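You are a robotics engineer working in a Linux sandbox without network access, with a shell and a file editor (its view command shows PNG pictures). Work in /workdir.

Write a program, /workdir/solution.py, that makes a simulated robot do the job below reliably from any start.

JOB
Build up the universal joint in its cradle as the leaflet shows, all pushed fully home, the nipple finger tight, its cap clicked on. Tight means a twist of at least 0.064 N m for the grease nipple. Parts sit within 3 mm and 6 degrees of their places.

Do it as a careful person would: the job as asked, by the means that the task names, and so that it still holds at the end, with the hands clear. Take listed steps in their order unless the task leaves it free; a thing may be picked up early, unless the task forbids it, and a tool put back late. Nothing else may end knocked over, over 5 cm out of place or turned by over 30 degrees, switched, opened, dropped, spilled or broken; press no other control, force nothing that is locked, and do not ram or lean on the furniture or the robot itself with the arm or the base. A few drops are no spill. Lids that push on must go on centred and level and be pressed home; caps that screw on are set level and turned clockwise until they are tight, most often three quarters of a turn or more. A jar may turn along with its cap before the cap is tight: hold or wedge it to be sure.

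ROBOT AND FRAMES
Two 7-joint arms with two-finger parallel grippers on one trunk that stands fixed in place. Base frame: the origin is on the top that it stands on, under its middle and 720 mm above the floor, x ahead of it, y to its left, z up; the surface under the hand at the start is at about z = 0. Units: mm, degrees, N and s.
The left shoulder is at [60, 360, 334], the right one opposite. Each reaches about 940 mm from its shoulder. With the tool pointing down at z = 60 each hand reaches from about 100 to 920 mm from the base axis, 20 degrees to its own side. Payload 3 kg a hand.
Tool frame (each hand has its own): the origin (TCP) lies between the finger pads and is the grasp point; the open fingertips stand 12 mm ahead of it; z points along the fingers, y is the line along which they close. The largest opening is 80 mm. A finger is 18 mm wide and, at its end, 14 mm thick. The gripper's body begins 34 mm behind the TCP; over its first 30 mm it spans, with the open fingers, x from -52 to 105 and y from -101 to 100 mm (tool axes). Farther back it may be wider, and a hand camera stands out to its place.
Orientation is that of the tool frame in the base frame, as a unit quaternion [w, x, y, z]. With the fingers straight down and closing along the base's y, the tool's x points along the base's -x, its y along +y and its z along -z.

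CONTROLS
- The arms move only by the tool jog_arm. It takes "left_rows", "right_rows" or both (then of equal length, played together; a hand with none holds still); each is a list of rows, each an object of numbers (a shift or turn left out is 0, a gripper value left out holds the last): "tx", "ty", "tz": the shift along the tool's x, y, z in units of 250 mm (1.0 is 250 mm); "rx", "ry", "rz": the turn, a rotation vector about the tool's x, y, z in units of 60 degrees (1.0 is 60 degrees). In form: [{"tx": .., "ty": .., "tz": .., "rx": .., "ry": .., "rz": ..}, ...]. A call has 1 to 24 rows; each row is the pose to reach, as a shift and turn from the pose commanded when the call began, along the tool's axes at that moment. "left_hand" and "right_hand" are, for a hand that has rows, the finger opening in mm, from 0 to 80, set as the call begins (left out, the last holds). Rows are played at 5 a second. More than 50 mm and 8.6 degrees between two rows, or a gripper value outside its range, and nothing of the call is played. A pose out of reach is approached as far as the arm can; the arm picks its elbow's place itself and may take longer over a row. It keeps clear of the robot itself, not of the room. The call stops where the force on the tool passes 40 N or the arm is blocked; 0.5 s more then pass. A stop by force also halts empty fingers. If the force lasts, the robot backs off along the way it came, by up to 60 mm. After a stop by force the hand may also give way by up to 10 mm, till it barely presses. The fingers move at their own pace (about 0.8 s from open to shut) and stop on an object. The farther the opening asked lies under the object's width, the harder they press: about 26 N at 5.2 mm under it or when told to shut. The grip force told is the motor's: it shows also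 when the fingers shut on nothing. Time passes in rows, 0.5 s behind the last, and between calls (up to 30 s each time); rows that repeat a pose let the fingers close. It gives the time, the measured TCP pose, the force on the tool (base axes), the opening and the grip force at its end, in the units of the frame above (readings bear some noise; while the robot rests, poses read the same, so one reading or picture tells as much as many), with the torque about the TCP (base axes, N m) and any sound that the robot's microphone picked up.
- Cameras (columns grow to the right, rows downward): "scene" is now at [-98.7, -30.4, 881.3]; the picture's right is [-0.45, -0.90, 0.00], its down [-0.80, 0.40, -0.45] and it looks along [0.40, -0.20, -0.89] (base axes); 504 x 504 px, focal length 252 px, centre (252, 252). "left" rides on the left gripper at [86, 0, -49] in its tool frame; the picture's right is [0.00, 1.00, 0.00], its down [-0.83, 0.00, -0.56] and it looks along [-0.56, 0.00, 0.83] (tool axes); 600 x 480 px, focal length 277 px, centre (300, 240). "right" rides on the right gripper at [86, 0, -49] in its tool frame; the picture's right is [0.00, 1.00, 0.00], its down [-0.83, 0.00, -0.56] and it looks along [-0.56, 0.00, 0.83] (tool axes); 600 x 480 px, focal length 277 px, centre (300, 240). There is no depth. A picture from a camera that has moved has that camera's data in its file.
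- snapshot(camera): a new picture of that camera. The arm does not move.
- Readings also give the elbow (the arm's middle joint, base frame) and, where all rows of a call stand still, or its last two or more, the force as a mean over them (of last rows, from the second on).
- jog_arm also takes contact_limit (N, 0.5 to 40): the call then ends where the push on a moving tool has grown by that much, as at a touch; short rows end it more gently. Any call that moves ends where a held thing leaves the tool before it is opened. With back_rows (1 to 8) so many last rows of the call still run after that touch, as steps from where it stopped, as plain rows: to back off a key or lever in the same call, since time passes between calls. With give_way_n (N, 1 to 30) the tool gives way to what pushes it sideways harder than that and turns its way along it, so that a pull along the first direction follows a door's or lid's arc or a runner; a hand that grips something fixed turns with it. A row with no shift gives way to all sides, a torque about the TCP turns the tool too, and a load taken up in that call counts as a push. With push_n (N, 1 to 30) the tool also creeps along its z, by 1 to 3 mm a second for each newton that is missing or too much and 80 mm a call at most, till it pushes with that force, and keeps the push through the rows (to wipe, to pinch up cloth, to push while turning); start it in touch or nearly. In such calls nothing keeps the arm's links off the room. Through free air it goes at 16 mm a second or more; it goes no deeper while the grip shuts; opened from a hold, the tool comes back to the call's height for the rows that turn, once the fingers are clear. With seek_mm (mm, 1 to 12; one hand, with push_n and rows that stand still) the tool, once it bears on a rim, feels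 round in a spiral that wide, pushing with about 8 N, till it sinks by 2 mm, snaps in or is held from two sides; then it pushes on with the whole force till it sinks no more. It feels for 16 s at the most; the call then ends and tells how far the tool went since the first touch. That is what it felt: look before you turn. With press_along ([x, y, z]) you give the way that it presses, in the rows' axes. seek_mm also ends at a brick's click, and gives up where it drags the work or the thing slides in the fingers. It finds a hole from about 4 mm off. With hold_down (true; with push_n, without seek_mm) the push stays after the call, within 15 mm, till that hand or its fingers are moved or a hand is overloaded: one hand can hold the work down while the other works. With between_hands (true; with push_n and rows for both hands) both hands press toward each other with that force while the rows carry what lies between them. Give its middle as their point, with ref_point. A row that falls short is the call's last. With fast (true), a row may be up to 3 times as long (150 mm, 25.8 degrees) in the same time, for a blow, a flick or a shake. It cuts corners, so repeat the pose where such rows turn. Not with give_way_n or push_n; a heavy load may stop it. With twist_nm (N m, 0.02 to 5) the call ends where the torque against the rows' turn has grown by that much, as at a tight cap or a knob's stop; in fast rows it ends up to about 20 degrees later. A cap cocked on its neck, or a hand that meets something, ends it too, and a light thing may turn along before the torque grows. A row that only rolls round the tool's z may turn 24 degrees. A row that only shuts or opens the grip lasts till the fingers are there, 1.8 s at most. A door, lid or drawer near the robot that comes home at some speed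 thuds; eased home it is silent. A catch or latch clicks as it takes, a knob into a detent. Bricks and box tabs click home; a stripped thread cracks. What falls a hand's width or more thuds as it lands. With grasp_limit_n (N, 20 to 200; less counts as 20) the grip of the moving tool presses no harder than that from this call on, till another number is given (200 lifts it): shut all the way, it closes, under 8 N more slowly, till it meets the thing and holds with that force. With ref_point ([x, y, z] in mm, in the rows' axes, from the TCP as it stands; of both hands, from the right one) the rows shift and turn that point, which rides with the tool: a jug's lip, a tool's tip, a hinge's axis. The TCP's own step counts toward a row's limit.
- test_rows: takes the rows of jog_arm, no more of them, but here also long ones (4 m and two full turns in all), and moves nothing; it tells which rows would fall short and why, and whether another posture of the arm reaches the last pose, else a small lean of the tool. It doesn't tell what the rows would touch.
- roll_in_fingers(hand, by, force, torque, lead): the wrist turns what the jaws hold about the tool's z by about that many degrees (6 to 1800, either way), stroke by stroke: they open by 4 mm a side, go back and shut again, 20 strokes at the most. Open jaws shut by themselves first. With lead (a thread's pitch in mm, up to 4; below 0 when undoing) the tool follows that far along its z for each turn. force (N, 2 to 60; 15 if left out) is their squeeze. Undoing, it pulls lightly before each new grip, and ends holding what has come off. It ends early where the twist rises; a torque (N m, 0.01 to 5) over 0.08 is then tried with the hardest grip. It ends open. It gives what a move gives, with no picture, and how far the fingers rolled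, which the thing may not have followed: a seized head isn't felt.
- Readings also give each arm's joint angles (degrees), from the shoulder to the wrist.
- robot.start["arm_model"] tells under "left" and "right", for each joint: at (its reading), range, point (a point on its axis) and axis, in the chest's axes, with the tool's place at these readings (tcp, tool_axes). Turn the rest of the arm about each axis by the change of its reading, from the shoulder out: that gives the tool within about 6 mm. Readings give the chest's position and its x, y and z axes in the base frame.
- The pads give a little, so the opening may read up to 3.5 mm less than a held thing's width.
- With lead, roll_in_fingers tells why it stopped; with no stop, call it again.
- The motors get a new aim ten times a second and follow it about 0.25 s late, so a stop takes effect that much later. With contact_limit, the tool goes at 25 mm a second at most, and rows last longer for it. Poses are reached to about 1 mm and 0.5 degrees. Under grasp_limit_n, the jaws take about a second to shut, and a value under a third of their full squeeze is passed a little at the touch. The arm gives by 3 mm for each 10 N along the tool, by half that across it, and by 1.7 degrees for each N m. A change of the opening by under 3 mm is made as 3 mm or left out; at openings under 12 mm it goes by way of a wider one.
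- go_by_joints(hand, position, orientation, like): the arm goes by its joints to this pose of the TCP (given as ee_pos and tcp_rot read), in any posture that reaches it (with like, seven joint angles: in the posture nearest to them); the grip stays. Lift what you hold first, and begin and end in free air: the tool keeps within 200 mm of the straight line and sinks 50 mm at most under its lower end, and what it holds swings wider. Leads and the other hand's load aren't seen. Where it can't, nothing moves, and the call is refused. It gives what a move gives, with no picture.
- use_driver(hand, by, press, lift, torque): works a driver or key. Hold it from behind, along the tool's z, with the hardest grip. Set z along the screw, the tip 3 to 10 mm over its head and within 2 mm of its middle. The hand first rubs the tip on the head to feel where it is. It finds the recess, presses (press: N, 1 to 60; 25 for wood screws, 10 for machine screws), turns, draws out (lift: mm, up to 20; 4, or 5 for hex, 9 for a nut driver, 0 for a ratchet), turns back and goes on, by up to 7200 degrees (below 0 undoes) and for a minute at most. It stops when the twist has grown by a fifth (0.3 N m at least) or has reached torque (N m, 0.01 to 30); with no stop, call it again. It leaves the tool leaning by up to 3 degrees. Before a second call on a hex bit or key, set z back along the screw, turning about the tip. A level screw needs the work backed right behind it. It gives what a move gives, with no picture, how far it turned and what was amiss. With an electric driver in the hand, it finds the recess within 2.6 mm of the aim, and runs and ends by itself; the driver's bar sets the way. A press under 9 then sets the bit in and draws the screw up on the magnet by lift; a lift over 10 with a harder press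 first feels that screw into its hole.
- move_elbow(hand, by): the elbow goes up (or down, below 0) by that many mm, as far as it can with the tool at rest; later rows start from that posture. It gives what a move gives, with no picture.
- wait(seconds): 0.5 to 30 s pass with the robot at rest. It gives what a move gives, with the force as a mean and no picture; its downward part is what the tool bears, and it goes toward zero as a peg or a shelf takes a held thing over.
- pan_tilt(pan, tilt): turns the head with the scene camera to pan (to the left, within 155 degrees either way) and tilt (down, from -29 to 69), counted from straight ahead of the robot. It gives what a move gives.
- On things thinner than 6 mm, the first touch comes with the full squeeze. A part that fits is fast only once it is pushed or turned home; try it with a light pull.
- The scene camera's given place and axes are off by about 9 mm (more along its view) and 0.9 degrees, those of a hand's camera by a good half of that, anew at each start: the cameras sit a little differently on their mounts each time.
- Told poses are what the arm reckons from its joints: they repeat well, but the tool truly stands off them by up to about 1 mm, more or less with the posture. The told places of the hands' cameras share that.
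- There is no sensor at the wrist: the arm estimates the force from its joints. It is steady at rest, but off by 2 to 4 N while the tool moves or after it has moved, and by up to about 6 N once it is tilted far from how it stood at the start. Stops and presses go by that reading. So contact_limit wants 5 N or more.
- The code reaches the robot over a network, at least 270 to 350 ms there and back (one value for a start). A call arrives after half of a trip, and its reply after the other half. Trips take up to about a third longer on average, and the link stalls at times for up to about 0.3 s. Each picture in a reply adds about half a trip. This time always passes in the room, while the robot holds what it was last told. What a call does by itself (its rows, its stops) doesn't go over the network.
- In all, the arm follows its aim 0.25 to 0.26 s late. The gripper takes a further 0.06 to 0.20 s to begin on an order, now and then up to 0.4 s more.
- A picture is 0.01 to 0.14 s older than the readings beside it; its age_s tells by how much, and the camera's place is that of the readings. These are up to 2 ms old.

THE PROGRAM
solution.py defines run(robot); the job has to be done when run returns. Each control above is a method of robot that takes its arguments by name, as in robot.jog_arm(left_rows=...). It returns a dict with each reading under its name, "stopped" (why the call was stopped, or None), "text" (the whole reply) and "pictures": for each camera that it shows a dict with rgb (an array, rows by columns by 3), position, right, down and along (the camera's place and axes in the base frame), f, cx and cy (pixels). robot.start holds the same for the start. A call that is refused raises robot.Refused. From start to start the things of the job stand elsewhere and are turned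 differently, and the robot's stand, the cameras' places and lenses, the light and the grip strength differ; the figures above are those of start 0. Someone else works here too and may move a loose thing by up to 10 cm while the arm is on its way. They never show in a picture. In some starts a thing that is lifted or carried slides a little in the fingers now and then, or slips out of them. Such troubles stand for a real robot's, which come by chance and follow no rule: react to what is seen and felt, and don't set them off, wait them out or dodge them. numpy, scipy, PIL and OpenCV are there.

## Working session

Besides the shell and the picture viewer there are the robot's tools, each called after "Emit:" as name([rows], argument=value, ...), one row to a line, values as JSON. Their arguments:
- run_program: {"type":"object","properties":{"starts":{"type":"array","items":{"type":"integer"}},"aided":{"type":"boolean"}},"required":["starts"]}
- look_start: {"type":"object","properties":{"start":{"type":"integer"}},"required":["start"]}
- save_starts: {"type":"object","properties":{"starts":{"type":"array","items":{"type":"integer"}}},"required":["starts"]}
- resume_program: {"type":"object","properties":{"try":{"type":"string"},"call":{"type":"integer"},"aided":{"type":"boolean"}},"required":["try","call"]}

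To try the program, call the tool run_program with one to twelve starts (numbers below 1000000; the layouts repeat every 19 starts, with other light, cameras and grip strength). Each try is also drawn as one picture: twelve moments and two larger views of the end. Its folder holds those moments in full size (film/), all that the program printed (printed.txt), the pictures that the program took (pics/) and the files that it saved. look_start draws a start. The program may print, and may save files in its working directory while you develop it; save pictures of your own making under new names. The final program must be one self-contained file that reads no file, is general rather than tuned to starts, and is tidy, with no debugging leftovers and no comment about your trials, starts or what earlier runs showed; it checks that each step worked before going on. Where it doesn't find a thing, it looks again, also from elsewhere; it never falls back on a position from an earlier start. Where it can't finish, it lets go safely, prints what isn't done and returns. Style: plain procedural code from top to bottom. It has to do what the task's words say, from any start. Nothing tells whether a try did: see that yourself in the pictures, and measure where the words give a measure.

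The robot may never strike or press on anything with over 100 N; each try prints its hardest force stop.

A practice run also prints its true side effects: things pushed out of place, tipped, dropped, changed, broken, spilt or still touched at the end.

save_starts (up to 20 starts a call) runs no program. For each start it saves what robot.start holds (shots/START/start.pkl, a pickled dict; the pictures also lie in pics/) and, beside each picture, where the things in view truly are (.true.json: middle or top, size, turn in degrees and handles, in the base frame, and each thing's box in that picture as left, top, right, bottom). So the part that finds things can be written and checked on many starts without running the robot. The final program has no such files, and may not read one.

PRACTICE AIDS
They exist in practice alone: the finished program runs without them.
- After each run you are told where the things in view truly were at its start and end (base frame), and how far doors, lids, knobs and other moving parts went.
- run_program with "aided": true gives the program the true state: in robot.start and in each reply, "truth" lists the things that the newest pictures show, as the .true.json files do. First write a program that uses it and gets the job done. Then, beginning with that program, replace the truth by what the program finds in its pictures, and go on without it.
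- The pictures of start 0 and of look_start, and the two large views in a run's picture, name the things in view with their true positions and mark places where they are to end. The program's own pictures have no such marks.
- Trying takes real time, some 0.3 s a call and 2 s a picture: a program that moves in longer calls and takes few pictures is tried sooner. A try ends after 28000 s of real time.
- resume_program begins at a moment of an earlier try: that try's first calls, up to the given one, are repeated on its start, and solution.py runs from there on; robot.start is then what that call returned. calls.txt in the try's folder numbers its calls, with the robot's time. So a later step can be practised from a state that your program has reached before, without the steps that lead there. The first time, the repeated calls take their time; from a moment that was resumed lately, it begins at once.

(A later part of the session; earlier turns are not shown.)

```bash
cd /workdir; cat src/30_room.py src/40_motion.py
```

```text
# ---------------------------------------------------------------- the kit

# The kit's frame lies in the middle of the cross: z up, x the way that the closed ends of the cups face.
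BOARD_TOP = -79.0
BOARD_THICKNESS = 15.0
BOARD_CORNERS = np.array([[-120.0, -264.0], [160.0, 256.0]])
JOURNALS = np.array([-X, Y, X, -Y])
JOURNAL_END = 64.0
JOURNAL_RADIUS = 11.0
CROSS_TOP = 17.0
TALLEST = 265.0
PINS = [((x, y, -5), Z, 13, 3) for x in (-19.5, 19.5) for y in (-19.5, 19.5)]
CROSS_CYLINDERS = ([((0, 0, -76), Z, 3, 42), ((0, 0, -45), Z, 28, 28), ((0, 0, 0), Z, CROSS_TOP, 22)] + PINS
                   + [((0, 0, 0), axis, half, radius) for axis in (X, Y) for half, radius in ((64, 11), (31, 15))])
NIPPLE_CYLINDERS = [((0, 0, -5.25), Z, 7.75, 8.5), ((0, 0, 0), Z, 13, 4)]

# For each kind of part: its radius, half its length, its width across, and how far from the middle of the cross
# it sits when home.
RADIUS = {"dust ring": 18.0, "seal": 17.5, "cup": 19.0, "nipple": 8.5, "cap": 7.0}
HALF = {"dust ring": 2.5, "seal": 3.0, "cup": 13.5, "nipple": 13.0, "cap": 7.0}
WIDTH = {"dust ring": 36.0, "seal": 35.0, "cup": 38.0, "nipple": 15.0, "cap": 14.0}
HOME = {"dust ring": 33.5, "seal": 39.0, "cup": 55.5, "nipple": 23.0, "cap": 33.0}
RINGS = ("dust ring", "seal")
HOLDERS = {"dust ring": [(x, 149.0, -61.0) for x in (99.0, 41.0, -17.0, -75.0)],
           "seal": [(x, 229.0, -61.5) for x in (99.0, 41.0, -17.0, -75.0)],
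           "cup": [(x, y, -60.0) for x in (20.0, -65.0) for y in (-229.0, -149.0)],
           "nipple": [(105.0, -150.0, -61.0)],
           "cap": []}
FREE_SPOTS = [(110.0, 60.0, BOARD_TOP), (110.0, -70.0, BOARD_TOP), (-70.0, 85.0, BOARD_TOP)]

# A part is a dict: its kind, what it is "on" (the kit, the cross, a hand, or None if it is lost), its pose there,
# the axes of the cross that are its goal and its seat for now, how often it would not go on, whether it is fast
# (tight or clicked on), and whether it is home. A part's z is its own axis, which points away from the cross.


def upright(axis):
    """Axes with z along a direction and x as far up as can be."""
    side = unit(np.cross(axis, Z)) if abs(axis[2]) < 0.99 else unit(np.cross(axis, X))
    return np.column_stack([np.cross(side, axis), side, axis])


def holder_poses(kind):
    return [(np.array(centre), about(Z, 30) if kind == "nipple" else upright(X)) for centre in HOLDERS[kind]]


def list_parts():
    """All parts in the order of the leaflet. The cap has no holder, so it has yet to be found."""
    return [{"kind": kind, "on": "kit" if HOLDERS[kind] else None, "pose": pose, "goal": None, "seat": None,
             "misses": 0, "fast": False, "home": False}
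            for kind in HOLDERS for pose in holder_poses(kind) or [(X * 20, np.eye(3))]]


def frame_of(name):
    return tool_pose(name) if name in HANDS else STATE[name or "kit"]


def pose_of(part):
    return compose(frame_of(part["on"]), part["pose"])


def note_pose(part, on, pose):
    part.update(on=on, pose=compose(inverse(frame_of(on)), pose))


def note_lost(part):
    """A lost part keeps the pose in which it was last known."""
    note_pose(part, None, pose_of(part))
    part.update(home=False, fast=False)


def is_pinch(grip):
    """Whether the fingers close along the axis of the part."""
    return abs(grip[1][2, 1]) > 0.7


def width_in(kind, grip):
    return 2 * HALF[kind] if is_pinch(grip) else WIDTH[kind]


def parts_on(*names):
    return [part for part in STATE["parts"] if part["on"] in names]


def others(parts, without):
    return [part for part in parts if not any(part is gone for gone in without)]


def holder_cylinders():
    slots = [((x + side * 5, y, BOARD_TOP + 5.5), Y, 20, 4.5)
             for x, y, _ in HOLDERS["dust ring"] + HOLDERS["seal"] for side in (-1, 1)]
    frames = [wall for x, y, _ in HOLDERS["cup"] for side in (-1, 1)
              for wall in (((x, y + side * 18.5, BOARD_TOP + 5), X, 19.5, 2.5),
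                           ((x + side * 17, y, BOARD_TOP + 6), Y, 20.5, 3))]
    stands = [((x, y, BOARD_TOP), Z, 13, 14) for x, y, _ in HOLDERS["nipple"]]
    return moved(slots + frames + stands, STATE["kit"])


def obstacles(without=()):
    """The cross, the holders and the parts, as cylinders."""
    things = moved(CROSS_CYLINDERS, STATE["cross"]) + holder_cylinders()
    for part in others(parts_on("kit", "cross"), without):
        shape = [((0, 0, 0), Z, HALF[part["kind"]], RADIUS[part["kind"]])]
        things += moved(NIPPLE_CYLINDERS if part["kind"] == "nipple" else shape, pose_of(part))
    return things


def off_board(points):
    """How far points lie beside the board."""
    flat = place(inverse(STATE["kit"]), points)[..., :2]
    return length(flat - np.clip(flat, *BOARD_CORNERS))


def over_cross(points):
    return length((points - STATE["cross"][0])[..., :2]) < 35


def on_ground(points):
    """The points under these on the board, on the table or on top of the cross."""
    level = np.where(over_cross(points), CROSS_TOP, BOARD_TOP - BOARD_THICKNESS * (off_board(points) > 0))
    return points + np.multiply.outer(STATE["kit"][0][2] + level - points[..., 2], Z)


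def resting_poses(kind, spot, pitches, step):
    """Poses in which a part touches the ground at a spot, with its axis pitched from the upright by these angles."""
    return [(spot + Z * (HALF[kind] * abs(axis[2]) + WIDTH[kind] / 2 * length(axis[:2])), upright(axis))
            for pitch in pitches
            for axis in about(Z, np.arange(0, 360, step if pitch % 180 else 360)) @ about(Y, pitch) @ Z]


def board_gap(balls):
    """The gap to the board and the table."""
    above = balls[0][..., 2] - STATE["kit"][0][2] - BOARD_TOP
    gaps = np.minimum(np.hypot(off_board(balls[0]), np.maximum(above, 0)), above + BOARD_THICKNESS)
    return (gaps - balls[1]).min(axis=1)


def clutter_height(points, radii, near):
    """How tall the things may be that stand round the board: the farther off, the taller.

    Near the board they are taken to be this tall at most, but beyond the row of seals the bench goes on.
    """
    x, y = np.moveaxis(place(inverse(STATE["kit"]), points)[..., :2], -1, 0)
    beyond, off = y > BOARD_CORNERS[1, 1], off_board(points)
    height = np.clip(1.3 * (off + beyond * radii / 2 - 25), 0, np.maximum(near, beyond * 85))
    return np.maximum(height, np.minimum(2 * (off - 130), TALLEST) * (beyond | (x > 0)))


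def ground_gap(balls, near=TALLEST):
    """The gap to the board and to whatever may stand round it."""
    above = balls[0][..., 2] - STATE["kit"][0][2] - BOARD_TOP
    return (above - balls[1] - clutter_height(*balls, near)).min(axis=1)


def tool_frames(poses):
    return [tuple(np.array(column) for column in zip(*poses))]


def grasp_gaps(poses, openings, things):
    """How clear of these things the hand is in each of these poses, and how clear its fingers are.

    The first figure is below zero if anything would touch, the ground included.
    """
    frame = tool_frames(poses)
    body = balls_of(frame, [HAND_BALLS])
    fingers = balls_of(frame, [np.vstack([finger_balls(opening) for opening in openings])])
    body_gap, finger_gap = np.minimum(cylinder_gap(body, things), ground_gap(body, 15)), cylinder_gap(fingers, things)
    return np.where(np.minimum(finger_gap, board_gap(fingers)) < 0, -1, body_gap - 3), finger_gap


def stroke_gaps(stroke, openings, things):
    """How clear the hand and its fingers stay on their way through these poses."""
    if grasp_gaps(stroke[:2], openings, things)[0].min() < 0:
        return -1, -1
    poses = [pose for a, b in zip(stroke, stroke[1:]) for pose in line(a, b, 12)]
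    return np.min(grasp_gaps(poses, openings, things), axis=1)


def travel_slack(hand, joints, things):
    """For many postures, how much more room of each sort there is than travelling needs."""
    frames = link_frames(hand, joints)
    load = [(*part["pose"][0], 22) for part in parts_on(hand)]
    tool = np.vstack([HAND_BALLS, finger_balls(reading(hand, "opening"))[::2]] + load)
    balls = balls_of(frames[3:], [WRIST_BALLS, FLANGE_BALLS, tool])
    reach = 800 - length(frames[-1][0][:, :2] - STATE["kit"][0][:2] * 0.5)
    rooms = np.c_[cylinder_gap(balls, things), board_gap(balls), ground_gap(balls, 15), ground_gap(balls), reach]
    return np.c_[rooms - 30, robot_gap(hand, frames, reading(other_hand(hand), "joint angles")) - 40]



# ---------------------------------------------------------------- moving

def reading(hand, name):
    return np.array(STATE["readings"][f"{hand}_{name}"], float)


def tool_pose(hand):
    w, x, y, z = reading(hand, "tcp_rot")
    return reading(hand, "ee_pos"), Rotation.from_quat([x, y, z, w]).as_matrix()


def aimed_pose(hand):
    """The pose that the arm was last told to hold; rows count from there."""
    return STATE["aim"].get(hand) or tool_pose(hand)


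def note_reply(hand, reply, aim=None):
    """Keeps the readings after a move, and tells whether it was played in full. Notices a part that has slipped out."""
    STATE["readings"] = reply
    STATE["heard"] += str(reply.get("heard", ""))
    played = aim is not None and not reply["stopped"] and not any("out of reach" in key for key in reply)
    STATE["aim"][hand] = aim if played else None
    for part in parts_on(hand):
        shut = reading(hand, "opening") < 0.4 * width_in(part["kind"], inverse(part["pose"]))
        if shut or reading(hand, "grip_force") < 1 or "left the tool" in str(reply["stopped"]):
            print(f"The {part['kind']} has slipped out of the fingers.")
            note_lost(part)
    return played


def rows_to(hand, poses):
    rows = []
    for pose in poses:
        shift, axes = compose(inverse(aimed_pose(hand)), pose)
        values = np.r_[shift / 250, turn_vector(axes) / 60]
        rows.append(dict(zip(("tx", "ty", "tz", "rx", "ry", "rz"), values.tolist())))
    return rows


def line(start, end, step):
    spin = turn_vector(end[1] @ start[1].T)
    count = int(max(length(end[0] - start[0]) / step, length(spin) / 8)) + 1
    return [(start[0] + (end[0] - start[0]) * k, turn(spin * k) @ start[1]) for k in np.arange(1, count + 1) / count]


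def jog(robot, hand, poses, opening=None, **options):
    """Plays poses as rows. Tells whether the last one was reached."""
    if opening is not None:
        options[f"{hand}_hand"] = float(opening)
    reply = robot.jog_arm(**{f"{hand}_rows": rows_to(hand, poses)}, **options)
    reached = note_reply(hand, reply, poses[-1])
    debug('jog', hand, reply, poses[-1])  # DEV
    return reached


def move(robot, hand, *legs, opening=None, **options):
    """Moves the tool along straight legs (pose, mm per row). Tells whether it got to the end."""
    poses = [aimed_pose(hand)]
    for pose, step in legs:
        poses += line(poses[-1], pose, step)
    return all(jog(robot, hand, poses[k:k + 24], opening, **options) for k in range(1, len(poses), 24))


def settle(robot, hand, tolerance):
    """Makes up for what the tool stands off its aim. Tells whether it is near enough."""
    aim = aimed_pose(hand)
    for _ in range(2):
        if tolerance < length(tool_pose(hand)[0] - aim[0]) < 5:
            STATE["aim"][hand] = None
            move(robot, hand, (aim, 5))
    return length(tool_pose(hand)[0] - aim[0]) < tolerance + 1


def set_fingers(robot, hand, opening):
    jog(robot, hand, [aimed_pose(hand)] * 3, opening)
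    return float(reading(hand, "opening"))


def go_by_joints(robot, hand, joints):
    position, axes = tool_at(hand, joints)
    x, y, z, w = Rotation.from_matrix(axes).as_quat().tolist()
    try:
        reply = robot.go_by_joints(hand=hand, position=position.tolist(), orientation=[w, x, y, z],
                                   like=joints.tolist())
    except robot.Refused as e:  # DEV
        print('   refused', joints.round(), e)  # DEV
        return False  # DEV
    except robot.Refused:
        return False
    reached = note_reply(hand, reply, (position, axes))
    debug('goq', hand, reply, (position, axes), joints)  # DEV
    return reached and abs(reading(hand, "joint angles") - joints).max() < 25


def hops(hand, start, goal):
    """Splits a move of the joints into hops in which the tool keeps near a straight line."""
    path = link_frames(hand, np.linspace(start, goal, 9))[-1][0]
    if abs(goal - start).max() < 100 and length(path - np.linspace(path[0], path[-1], 9)).max() < 35:
        return [goal]
    return hops(hand, start, (start + goal) / 2) + hops(hand, (start + goal) / 2, goal)


def arches(hand, start, goal):
    """Simple paths between two postures, the lowest first."""
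    yield [start, goal]
    for height, shares in itertools.product((20, 40, 70, 110), ([0.5], [0.2, 0.8])):
        path = []
        for joints in start + np.outer(shares, goal - start):
            found = postures(hand, shifted(tool_at(hand, joints), Z * height))
            path.append(found[length(found - joints).argmin()] if len(found) else joints)
        yield [start] + path + [goal]


def find_route(hand, start, goal, seed):
    """Postures that lead from start to goal with room to spare, or None."""
    ends, things = np.array([start, goal]), obstacles()
    at_ends = travel_slack(hand, ends, things) - 2

    def free(a, b):
        joints = np.linspace(a, b, int(abs(b - a).max() / 2.5) + 2)
        needed = (at_ends + 0.3 * length(joints[:, None] - ends)[..., None]).min(axis=1)
        return (travel_slack(hand, joints, things) >= np.minimum(needed, 0)).all()

    def walk_back(node):
        return [node[0]] + (walk_back(node[1]) if node[1] else [])

    random = np.random.default_rng(seed)
    trees = [[(start, None)], [(goal, None)]]
    path = next((arch for arch in arches(hand, start, goal) if seed == 0 and all(map(free, arch, arch[1:]))), None)
    for count in range(1500):
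        if path:
            break
        side = count % 2
        aim = start + (goal - start) * random.random() + random.normal(0, min(5 + count / 6, 60), 7)
        aim = np.clip(aim, LIMITS[:, 0] + 4, LIMITS[:, 1] - 4)
        near = min(trees[side], key=lambda node: length(node[0] - aim))
        new = near[0] + (aim - near[0]) * min(1, 60 / length(aim - near[0]))
        if free(near[0], new):
            trees[side].append((new, near))
            across = min(trees[1 - side], key=lambda node: length(node[0] - new))
            if free(new, across[0]):
                path = (walk_back(trees[side][-1])[::-1] + walk_back(across))[::1 - 2 * side]
    if path is None:
        return None
    route, at = [], 0
    while at < len(path) - 1:
        ahead = next(k for k in range(len(path) - 1, at, -1) if k == at + 1 or free(path[at], path[k]))
        route += hops(hand, path[at], path[ahead])
        at = ahead
    return route


def travel(robot, hand, joints):
    """Takes an arm to a posture through free air. Tells whether it got there with what it held."""
    load = len(parts_on(hand))
    for seed in range(3):
        route = find_route(hand, reading(hand, "joint angles"), joints, seed)
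        if route is None:
            return False
        for waypoint in route:
            before = reading(hand, "joint angles")
            reached = go_by_joints(robot, hand, waypoint)
            if len(parts_on(hand)) < load:
                return False
            if not reached:
                break
        else:
            return True
        if "force" in str(STATE["readings"]["stopped"]):
            go_by_joints(robot, hand, before)
    return False


def park(robot, hand):
    return abs(reading(hand, "joint angles") - PARKED[hand]).max() < 10 or travel(robot, hand, PARKED[hand])


def backed(pose, by):
    return shifted(pose, -by * pose[1][:, 2])


# ---------------------------------------------------------------- choosing how to reach
# A stroke is a list of tool poses: the arm travels to the first by its joints and goes on by rows.
# An option is (merit, hand, stroke, posture to begin in); a merit is about 1 at best.

def ease(hand, joints, margin):
    """1 where a posture leaves plenty of room, 0 or less where it comes within a margin of the robot."""
    gap = robot_gap(hand, link_frames(hand, joints), PARKED[other_hand(hand)])
    return np.minimum(np.minimum((gap - margin) / 30, (joint_room(joints) - 3) / 15), 1)


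def effort(a, b):
    """The merit that a move between two postures costs."""
    return abs(a - b).max() / 900


def ways_to_play(hand, stroke, margin):
    """Clearly different postures in which to begin a stroke, as (merit, posture), the best first."""
    chain = [postures(hand, stroke[0])[::2]]
    for pose in stroke[1:]:
        ahead = postures(hand, pose) if len(chain[0]) else []
        if not len(ahead):
            return []
        steps = length(chain[-1][:, None] - ahead)
        chain = [joints[steps.min(axis=1) < 70] for joints in chain + [ahead[steps.argmin(axis=1)]]]
    if not len(chain[0]):
        return []
    first, least = chain[0], ease(hand, np.vstack(chain), margin).reshape(len(chain), -1).min(axis=0)
    merit = least - abs(first[:, [1, 2, 4]]).sum(axis=1) / 1000
    ways = []
    for k in np.argsort(-merit):
        if least[k] > 0 and len(ways) < 3 and all(length(first[k] - way[1]) > 60 for way in ways):
            ways.append((merit[k], first[k]))
    return ways


def repeats(stroke):
    """How often a stroke much like this one has been begun for the part in hand."""
    return sum(length(stroke[1][0] - tried[0]) < 15 and length(turn_vector(stroke[1][1] @ tried[1].T)) < 12
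               for tried in STATE["tried"])


def ranked(hand, strokes, openings, without=(), margin=20):
    """The options that a hand has to play one of these strokes, the best first."""
    options, things = [], obstacles(without)
    gaps = [stroke_gaps(stroke, openings, things) for stroke in strokes]
    plenty = min(max([finger_gap for gap, finger_gap in gaps if gap > 0], default=0), 4)
    for stroke, (gap, finger_gap) in zip(strokes, gaps):
        if gap > 0:
            cost = (max(0, 8 - gap) / 16 + max(0, plenty - finger_gap) / 10 + 0.3 * repeats(stroke)
                    + angle_between(stroke[0][1][:, 2], -Z) / 150)
            options += [(merit - cost, hand, stroke, posture) for merit, posture in ways_to_play(hand, stroke, margin)]
    return sorted(options, key=lambda option: -option[0])


def begin_best(robot, options):
    """Takes a hand to the start of the best stroke that the robot can play. Gives hand and stroke, or None twice."""
    def worth(option):
        merit, hand, stroke, posture = option
        aims = {**PARKED, hand: posture}
        return merit - sum(effort(reading(arm, "joint angles"), aims[arm]) for arm in HANDS)

    load = len(parts_on(*HANDS))
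    for _ in range(5):
        if not options or len(parts_on(*HANDS)) < load:
            break
        merit, hand, stroke, posture = max(options, key=worth)
        print(f'   begin {hand} merit {merit:.2f} at', stroke[1][0].round(1), 'z', stroke[1][1][:, 2].round(2), 'x', stroke[1][1][:, 0].round(2))  # DEV
        STATE["tried"].append(stroke[1])
        if park(robot, other_hand(hand)) and travel(robot, hand, posture):
            text = robot.test_rows(**{f"{hand}_rows": rows_to(hand, stroke)})["text"]
            if "short" not in text:
                return hand, stroke
            print('   stroke refused', posture.round(), text)  # DEV
        options = [option for option in options if option[1] != hand or length(option[3] - posture) > 25]
    return None, None
```

```bash
cd /workdir; cat src/80_steps.py src/90_run.py src/dev_helpers.py
```

```text
# ---------------------------------------------------------------- the steps

def withdraw(robot, hand, opening=None):
    """Backs the tool out along its fingers, first opening them if asked."""
    here = aimed_pose(hand)
    waiting = [] if opening is None else [(here, 1)] * 4
    move(robot, hand, *waiting, (backed(here, 22), 8), (backed(here, 60), 20), opening=opening)


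def come_down(robot, hand, goal, opening, tolerance, short=0):
    """Lines the tool up over a goal and lowers it there. Tells whether it got there, or stopped only this far short."""
    above = backed(goal, min(30, length(goal[0] - aimed_pose(hand)[0])))
    free = move(robot, hand, (above, 5), (backed(goal, 6), 5), (goal, 2), opening=opening, contact_limit=8)
    there = settle(robot, hand, tolerance) if free else length(tool_pose(hand)[0] - goal[0]) < short
    if not there:
        withdraw(robot, hand)
    return there


def feel_along(robot, hand, start, end):
    """Moves a held part from start to end in small circles that die away, so that it finds its way on or in."""
    offsets = circle(1, 4) @ upright(unit(end[0] - start[0])).T
    shares = np.arange(1, 25) / 24
    radii = np.interp((1 - shares) * length(end[0] - start[0]), (1.5, 3), (0, 1.5))
    poses = [shifted(start, (end[0] - start[0]) * shares[k] + offsets[k % 4] * radii[k]) for k in range(24)]
    return jog(robot, hand, poses, contact_limit=12)


def tip_height(pose, opening):
    """How far the fingertips are over the ground."""
    corners = place(pose, [(x * PAD_HALF_WIDTH, y * (opening / 2 + 14), FINGERTIP) for x in (-1, 1) for y in (-1, 1)])
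    return (corners - on_ground(corners))[:, 2].min()


def drag(robot, part, options):
    """Draws a part out of a tight spot with a fingertip."""
    hand, stroke = begin_best(robot, options)
    if hand is None:
        return
    before = pose_of(part)[0]
    measure_resting(take_view(robot, hand), part)
    press = shifted(stroke[1], pose_of(part)[0] - before)
    if come_down(robot, hand, shifted(press, Z * 5), 80, 1.4):
        move(robot, hand, (shifted(press, -Z * 12), 0.8), contact_limit=6)
        take_view(robot, hand)  # DEV
        drawn = shifted(aimed_pose(hand), stroke[2][0] - stroke[1][0])
        move(robot, hand, (drawn, 3), push_n=5, press_along=(-press[1][2]).tolist(), contact_limit=15)
        take_view(robot, hand)  # DEV
        STATE["aim"][hand] = None
        move(robot, hand, (shifted(aimed_pose(hand), Z * 8), 4))
        withdraw(robot, hand)


def pick_up(robot, part):
    """Takes a part from where it rests or hangs, in a grip that suits its next seat."""
    kind = part["kind"]
    merit, axis, options = plan_carry(part)
    print('   plan', axis, len(options), round(merit, 2), round(best_merit(options), 2))  # DEV
    drags = drag_options(part) if merit < POOR_MERIT and part["on"] == "kit" else []
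    if drags and best_merit(drags) - 0.7 > merit:
        print('   drag', round(best_merit(drags), 2))  # DEV
        drag(robot, part, drags)
        note_lost(part)
        return
    hand, stroke = begin_best(robot, options)
    if hand is None:
        note_lost(part)
        return
    grip = compose(inverse(pose_of(part)), stroke[1])
    opening, _, width = openings(kind, grip)
    if stroke_gaps(stroke, [opening], obstacles([part]))[0] <= 0:
        opening = width_in(kind, grip) + 6
    stroke = [compose(inverse(pose_of(part)), pose) for pose in stroke]
    view = take_view(robot, hand)
    if not (check_seat(view, part) if part["on"] == "cross" else measure_resting(view, part)):
        note_lost(part)
        return
    _, grasp, free, away = (compose(pose_of(part), pose) for pose in stroke)
    low = tip_height(grasp, opening) < 1.8 and not over_cross(grasp[0])
    if not come_down(robot, hand, shifted(grasp, Z * 3 * low), opening, 0.9 if is_pinch(grip) else 1.4, 2):
        note_lost(part)
        return
    if low:
        move(robot, hand, (shifted(grasp, -Z * 4), 0.6), contact_limit=6)
        note_pose(part, "kit", shifted(pose_of(part), -Z * tip_height(tool_pose(hand), opening)))
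    if abs(set_fingers(robot, hand, width * squashes(kind, grip)) - width + 0.7) > 2.7:
        withdraw(robot, hand, opening)
        note_lost(part)
        return
    note_pose(part, hand, pose_of(part))
    part.update(pose=(part["pose"][0] * [1, 0, 1], part["pose"][1]), seat=axis, home=False)
    part["taken at"] = part["pose"][0]
    move(robot, hand, (free, 7), (away, 20))


def tool_for(part, pose):
    """The tool pose, turned as little as can be, that gives a held part the middle and the axis of a pose."""
    tool = aimed_pose(part["on"])[1]
    tool = swing(tool @ part["pose"][1][:, 2], pose[1][:, 2]) @ tool
    return pose[0] - tool @ part["pose"][0], tool


def seating_pose(part, distance):
    return tool_for(part, seat(part["seat"], distance))


def slide_on(robot, part):
    """Moves a held part in along its seat. Rings, and cups that would not go on, feel their way over the end.

    The camera cannot tell how far from it a ring is, so one that would not go on is tried farther and nearer.
    """
    hand, kind = part["on"], part["kind"]
    if kind in RINGS:
        sight = unit(part["pose"][0] - STATE["mount"][hand][0])
        axis = part["pose"][1][:, 2]
        part = {**part, "pose": shifted(part["pose"], (sight - axis * (sight @ axis)) * (0, 2, -2)[part["misses"] % 3])}
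    start, end = (seating_pose(part, distance) for distance in (CLEAR[kind], TAKEN_TO[kind]))
    if kind in RINGS or kind == "cup" and part["misses"]:
        near, over = (seating_pose(part, JOURNAL_END + HALF[kind] + by) for by in (0.5, -10))
        if not (move(robot, hand, (start, 2), (near, 2), contact_limit=8) and feel_along(robot, hand, near, over)):
            return
        start = over
    move(robot, hand, (start, 2), (end, max(0.9, length(end[0] - start[0]) / 20)), contact_limit=16 if kind == "cap" else 8)


def put_back(robot, part):
    """Sets a held part down, in a holder if it can. It may tip or roll then, so it counts as lost."""
    hand, kind, grip = part["on"], part["kind"], inverse(part["pose"])
    stroke = begin_best(robot, place_options(hand, part, None, grip))[1]
    if stroke is None:
        return
    rest = compose(shifted(stroke[1], -Z * 3), part["pose"])
    if not is_pinch(grip) and not squashes(kind, grip):
        measure_held(take_view(robot, hand), part)
    end = tool_for(part, rest)
    if come_down(robot, hand, shifted(end, Z * 14), None, 1.2) and part["on"] == hand:
        feel_along(robot, hand, aimed_pose(hand), end)
        note_lost(part)
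        withdraw(robot, hand, openings(kind, grip)[1])


def holds_well(view, part, cover=()):
    """Measures a held part. Tells whether it is still gripped well enough to be fitted."""
    seen = measure_held(view, part, cover)
    return not is_pinch(inverse(part["pose"])) or seen and length(part["pose"][0] - part["taken at"]) < 4


def put_on(robot, part):
    """Takes a held part to its seat, slides or presses it on and lets go."""
    hand, kind, grip = part["on"], part["kind"], inverse(part["pose"])
    for axis in [part["seat"]] + seats_for(part)[1:]:
        if axis is None or begin_best(robot, place_options(hand, part, axis, grip))[0] or part["on"] != hand:
            break
    part["seat"] = axis
    if axis is None or part["on"] != hand:
        return
    view = take_view(robot, hand)
    if not holds_well(view, part):
        part["seat"] = None
        return
    if not measure_cross(view):
        find_cross_again(robot, [hand])
        return
    if not come_down(robot, hand, seating_pose(part, CLEAR[kind]), None, 1.2) or part["on"] != hand:
        return
    view = take_view(robot, hand)
    measure_cross(view)
    # The cap cannot be told from the nipple right behind it, so it is not measured again here.
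    well_held = kind == "cap" or holds_well(view, part, moved(cross_model() + CROSS_BODY, STATE["cross"]))
    STATE["heard"] = ""
    start = seating_pose(part, CLEAR[kind])
    if well_held:
        slide_on(robot, part)
    distance = distance_out(pose_of(part), axis)
    print('   taken to', distance.round(2), STATE["heard"])  # DEV
    unsnapped = kind == "cap" and "snap" not in STATE["heard"] and part["misses"] % 3 < 2
    if part["on"] == hand and (distance > ENGAGED[kind] or unsnapped):
        move(robot, hand, (start, 4))
        withdraw(robot, hand)
        part["misses"] += 1
        if part["misses"] % 3 == 0 or not well_held:
            part["seat"] = None
        return
    if part["on"] == hand:
        note_pose(part, "cross", seat(axis, distance))
        part["fast"] = "snap" in STATE["heard"]
    withdraw(robot, hand, openings(kind, grip)[1])
    if part["on"] == "cross":
        check_seat(take_view(robot, hand), part)


def at_goal(part):
    return part["on"] == "cross" and np.array_equal(part["seat"], part["goal"])


def check_seat(view, part, span=5):
    """Measures how far out a part sits, and notes whether it is home. Tells whether it was seen."""
    kind = part["kind"]
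    measure_cross(view)
    expected = distance_out(pose_of(part), part["seat"])
    seen = measure_seated(view, part, max(expected - span, HOME[kind] - 1.5), max(expected, HOME[kind]) + span)
    part["home"] = (seen and distance_out(pose_of(part), part["seat"]) < HOME[kind] + 1.3
                    and at_goal(part) and (part["fast"] or not part["seat"][2]))
    if not seen:
        note_lost(part)
    return seen


def line_up_push(robot, kind, axis, outer, inner, opening, without):
    """Brings the fingers down in front of a seat. Gives the hand and its pose in the frame of the seat."""
    strokes = [stroke for push in pushes_for(kind) for stroke in seat_strokes(axis, push, outer, inner)]
    hand, stroke = begin_best(robot, [option for hand in HANDS for option in ranked(hand, strokes, [opening], without)])
    if hand is not None:
        push = compose(inverse(seat(axis, outer)), stroke[1])
        if not measure_cross(take_view(robot, hand)):
            find_cross_again(robot, HANDS)
        elif come_down(robot, hand, compose(seat(axis, outer), push), opening, 1.2):
            return hand, push
    return None, None


def push_home(robot, part):
    """Pushes a part that hangs on its seat as far as it goes."""
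    kind, axis = part["kind"], part["seat"]
    outer = max(distance_out(pose_of(part), axis) + 6, 0 if axis[2] else JOURNAL_END - 4)
    hand, push = line_up_push(robot, kind, axis, outer, HOME[kind], PUSH_OPENING[kind], [part])
    if hand is None:
        return
    near, end = (compose(seat(axis, HOME[kind] + by), push) for by in (2, -7 if kind == "cap" else -2.3))
    move(robot, hand, (near, 2), (end, 0.8), contact_limit=18 if kind == "cap" else 8)
    distance = distance_out(compose(tool_pose(hand), inverse(push)), axis)
    print('   pushed to', distance.round(2), reading(hand, "wrist_force"))  # DEV
    note_pose(part, "cross", seat(axis, distance))
    part["fast"] = True
    clear = compose(seat(axis, distance + 4), push)
    move(robot, hand, (clear, 3), (backed(clear, 22), 8), (backed(clear, 60), 20))
    check_seat(take_view(robot, hand), part)


def slide_kit(robot, axis, by):
    """Slides the kit away from the end of a journal, with open fingers that bear on the two journals across it."""
    touch = JOURNAL_RADIUS - HALF["seal"]
    for _ in range(3):
        hand, push = line_up_push(robot, "seal", axis, touch + 6, touch + 1, 76, [])
        if hand is not None:
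            distance = touch + 6
            for _ in range(3):
                missing = distance + by + 2 - touch
                if missing > 2:
                    ahead = shifted(aimed_pose(hand), -STATE["cross"][1] @ axis * missing)
                    move(robot, hand, (ahead, 3), contact_limit=32)
                    distance = distance_out(compose(tool_pose(hand), inverse(push)), axis)
            clear = compose(seat(axis, distance + 6), push)
            move(robot, hand, (clear, 3), (backed(clear, 60), 15))
            for name in ("kit", "cross"):
                STATE[name] = compose(STATE[name], (axis * (distance + 2 - touch), np.eye(3)))
            find_cross_again(robot, HANDS)
            return


def make_room(robot):
    """Slides the kit by less than 5 cm if it stands so near the base of an arm that a journal is hard to reach."""
    centre, axes = STATE["cross"]
    facing = min(JOURNALS, key=lambda axis: axes[0] @ axis)
    part = STATE["parts"][0]
    if all(best_merit(place_options(hand, part, facing, grip)) < 0.5 for hand in HANDS for grip in grips_for("seal")):
        slide_kit(robot, facing, 36)
        slide_kit(robot, max(JOURNALS, key=lambda axis: centre[1] * axes[1] @ axis), 28)


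def screw_in(robot, part):
    """Turns the nipple, which stands in its hole, until it is finger tight."""
    distance, opening = distance_out(pose_of(part), Z), WIDTH["nipple"] + 13
    strokes = seat_strokes(Z, grips_for("nipple")[0], distance + 15, distance)
    strokes = [stroke[:3] + [spun(stroke[2], angle) for angle in (-50, 0, 50, 0)] + stroke[3:] for stroke in strokes]
    hand, stroke = begin_best(robot, [option for hand in HANDS
                                      for option in ranked(hand, strokes, [opening], [part])])
    if hand is None:
        return
    grip = compose(inverse(seat(Z, distance)), stroke[2])
    if not (check_seat(take_view(robot, hand), part)
            and come_down(robot, hand, compose(pose_of(part), grip), opening, 0.8)):
        return
    take_view(robot, hand)  # DEV
    for _ in range(4):
        reply = robot.roll_in_fingers(hand=hand, by=720, force=15, torque=0.1, lead=1.5)
        note_reply(hand, reply)
        debug('roll', hand, reply)  # DEV
        if reply["stopped"]:
            break
    part["fast"] = "torque asked" in str(reply["stopped"])
    note_pose(part, "cross", seat(Z, distance_out(compose(tool_pose(hand), inverse(grip)), Z)))
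    withdraw(robot, hand)
    check_seat(take_view(robot, hand), part)


def install(robot, part):
    """Brings a part home on its seat from wherever it is. Tells whether that worked."""
    STATE["tried"] = []
    for _ in range(20):
        if _ >= ROUNDS[0] or STATE["readings"]["t"] > ROUNDS[1]: return False  # DEV
        print('STEP', part["kind"], part["goal"], part["seat"], part["on"], STATE["readings"]["t"], 'calls', CALLS[0])  # DEV
        if part["on"] is None:
            if not search_part(robot, part):
                return dev_skip(robot, part)  # DEV
                return False
        elif part["on"] in HANDS:
            (put_back if part["seat"] is None else put_on)(robot, part)
        elif not at_goal(part):
            pick_up(robot, part)
        elif part["kind"] == "nipple":
            screw_in(robot, part)
        else:
            push_home(robot, part)
        if part["home"]:
            return True
    return False


def inspect(robot):
    """Looks at the whole cross, and measures the outermost part on each journal."""
    outermost = {tuple(part["seat"]): part for part in parts_on("cross") if not part["seat"][2]}
    for view in look_from_above(robot, HANDS, [(STATE["cross"][0], 190)]):
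        for part in outermost.values():
            check_seat(view, part, 25)


def finish(robot, parts):
    """Works on these parts until a look at the cross shows that they are all home. Gives one that is not, or None."""
    for _ in range(4):
        for part in parts:
            if not part["home"] and not install(robot, part):
                return part
        inspect(robot)
        if all(part["home"] for part in parts):
            break
    return next((part for part in parts if not part["home"]), None)


def take_stock(start):
    STATE.update(readings=start, aim={}, heard="", tried=[], parts=list_parts())
    STATE["mount"] = {"scene": (np.zeros(3), np.eye(3)), "left": NOMINAL_MOUNT, "right": NOMINAL_MOUNT}
    STATE["shoulder"], STATE["told offset"] = {}, {}
    for hand in HANDS:
        STATE["shoulder"][hand] = np.add(start["chest position"], start["arm_model"][hand]["point"][0])
        told_tool = compose(told_camera(start["pictures"][hand]), inverse(NOMINAL_MOUNT))
        STATE["told offset"][hand] = told_tool[0] - reading(hand, "ee_pos")


def build_joint(robot):
    """Does the steps of the leaflet in their order. Gives what could not be done, or None."""
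    overviews = find_kit(robot)
    if not overviews:
        return "the kit was not found, so nothing is fitted"
    measure_kit(overviews)
    score, (centre, _) = max((found for view in overviews for found in spot(view, "cap", 70)), key=lambda found: found[0])
    print('cap', score, centre)  # DEV
    if score > 0.65:
        note_pose(STATE["parts"][-1], "kit", (centre, np.eye(3)))
    make_room(robot)
    due = []
    for kind in HOME:
        parts = [part for part in STATE["parts"] if part["kind"] == kind]
        for part, axis in zip(share_out(parts), JOURNALS) if len(parts) > 1 else [(parts[0], Z)]:
            part["goal"] = axis
            due.append(part)
        if kind == "cap":
            note_lost(parts[0])  # It stands loose, so it is looked for anew.
        due = dev_filter(due)  # DEV
        failed = finish(robot, due)
        if failed:
            return f"a {failed['kind']} could not be fitted, and the steps after it are left undone"
    return None


def run(robot):
    robot = Counted(robot); to_log()  # DEV
    take_stock(robot.start)
    undone = build_joint(robot)
    for part in parts_on(*HANDS):
        put_back(robot, part)
    for hand in HANDS:
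        park(robot, hand)
    print(f"Not finished: {undone}." if undone else "The universal joint is built up.")
    print('END', STATE["readings"]["t"], 'calls', CALLS[0])  # DEV
import pickle, time, builtins  # DEV
LOG=[None]  # DEV
def to_log():  # DEV
    LOG[0]=open('log.txt','a',buffering=1)  # DEV
def print(*a,**k):  # DEV
    if LOG[0]: builtins.print(*a,**k,file=LOG[0])  # DEV
    if not LOG[0] or str(a[0]).startswith(('The ','Not ','END','LOST','TEST')): builtins.print(*a,**k)  # DEV
STD=('stopped','text','t','chest position','chest axes','head pan, tilt','truth','pictures','taken','stops so far')  # DEV
VERBOSE=[1]  # DEV
def debug(tag,hand,r,aim=None,joints=None):  # DEV
    ex={k:v for k,v in r.items() if k not in STD and not k.startswith('left_') and not k.startswith('right_') and 'joints allow' not in k and not k.startswith('stopped in')}  # DEV
    e='' if aim is None else (tool_pose(hand)[0]-aim[0]).round(1).tolist()+[round(float(length(turn_vector(tool_pose(hand)[1]@aim[1].T))),1)]  # DEV
    if VERBOSE[0] or ex or r['stopped']:  # DEV
        print('  ',tag,hand[0],r['t'],r[hand+'_ee_pos'],'e',e,'F',r[hand+'_wrist_force'],'op',r[hand+'_opening'],r[hand+'_grip_force'],'J',[round(v) for v in r[hand+'_joint angles']],'' if joints is None else int(abs(np.array(r[hand+'_joint angles'])-joints).max()),ex or '',(r['stopped'] or '')[:70])  # DEV
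def snap(robot,h,name):  # DEV
    r=robot.snapshot(camera=h)  # DEV
    pickle.dump((r['pictures'][h],{k:v for k,v in STATE['readings'].items() if k!='pictures'},r.get('truth')),open(name+'.pkl','wb'))  # DEV
    return r  # DEV
def near(r,p,d=30):  # DEV
    return [(t['name'],t['centre'],t['yaw'],t['tilt']) for t in r.get('truth') or [] if np.linalg.norm(np.array(t['centre'])-p)<d]  # DEV
KEPT=[0]  # DEV
def keep(view):  # DEV
    KEPT[0]+=1; view['n']=KEPT[0]  # DEV
    v={k:x for k,x in view.items()}; v['image']=np.clip(view['image']+.5,0,255).astype(np.uint8)  # DEV
    st={k:x for k,x in STATE.items() if k!='readings'}; st['readings']={k:x for k,x in STATE['readings'].items() if k not in ('pictures','truth')}  # DEV
    pickle.dump((v,st),open(f'v{KEPT[0]:03d}.pkl','wb'))  # DEV
def shown(view,tubes,cover=()):  # DEV
    P=outline(view,tubes,cover)[0]  # DEV
    if view.get('n') and len(P):  # DEV
        with open('marks.pkl','ab') as f: pickle.dump((view['n'],project(view,P)),f)  # DEV
CALLS=[0]  # DEV
class Counted:  # DEV
    def __init__(s,r): s.r=r; s.start=r.start; s.Refused=r.Refused  # DEV
    def __getattr__(s,n):  # DEV
        def f(**k):  # DEV
            CALLS[0]+=1; return getattr(s.r,n)(**k)  # DEV
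        return f  # DEV
def dev_filter(due): return due  # DEV
def dev_skip(robot, part):  # DEV
    print('LOST', part["kind"], part["goal"], STATE["readings"]["t"])  # DEV
    for t in robot.snapshot(camera='scene').get('truth') or []:  # DEV
        if part["kind"].split()[-1] in t['name']: print('      ', t['name'], t['centre'], t.get('yaw'), t.get('tilt'))  # DEV
    part.update(home=True, on=None)  # DEV
    return True  # DEV
ROUNDS=[20, 4000]  # DEV
```

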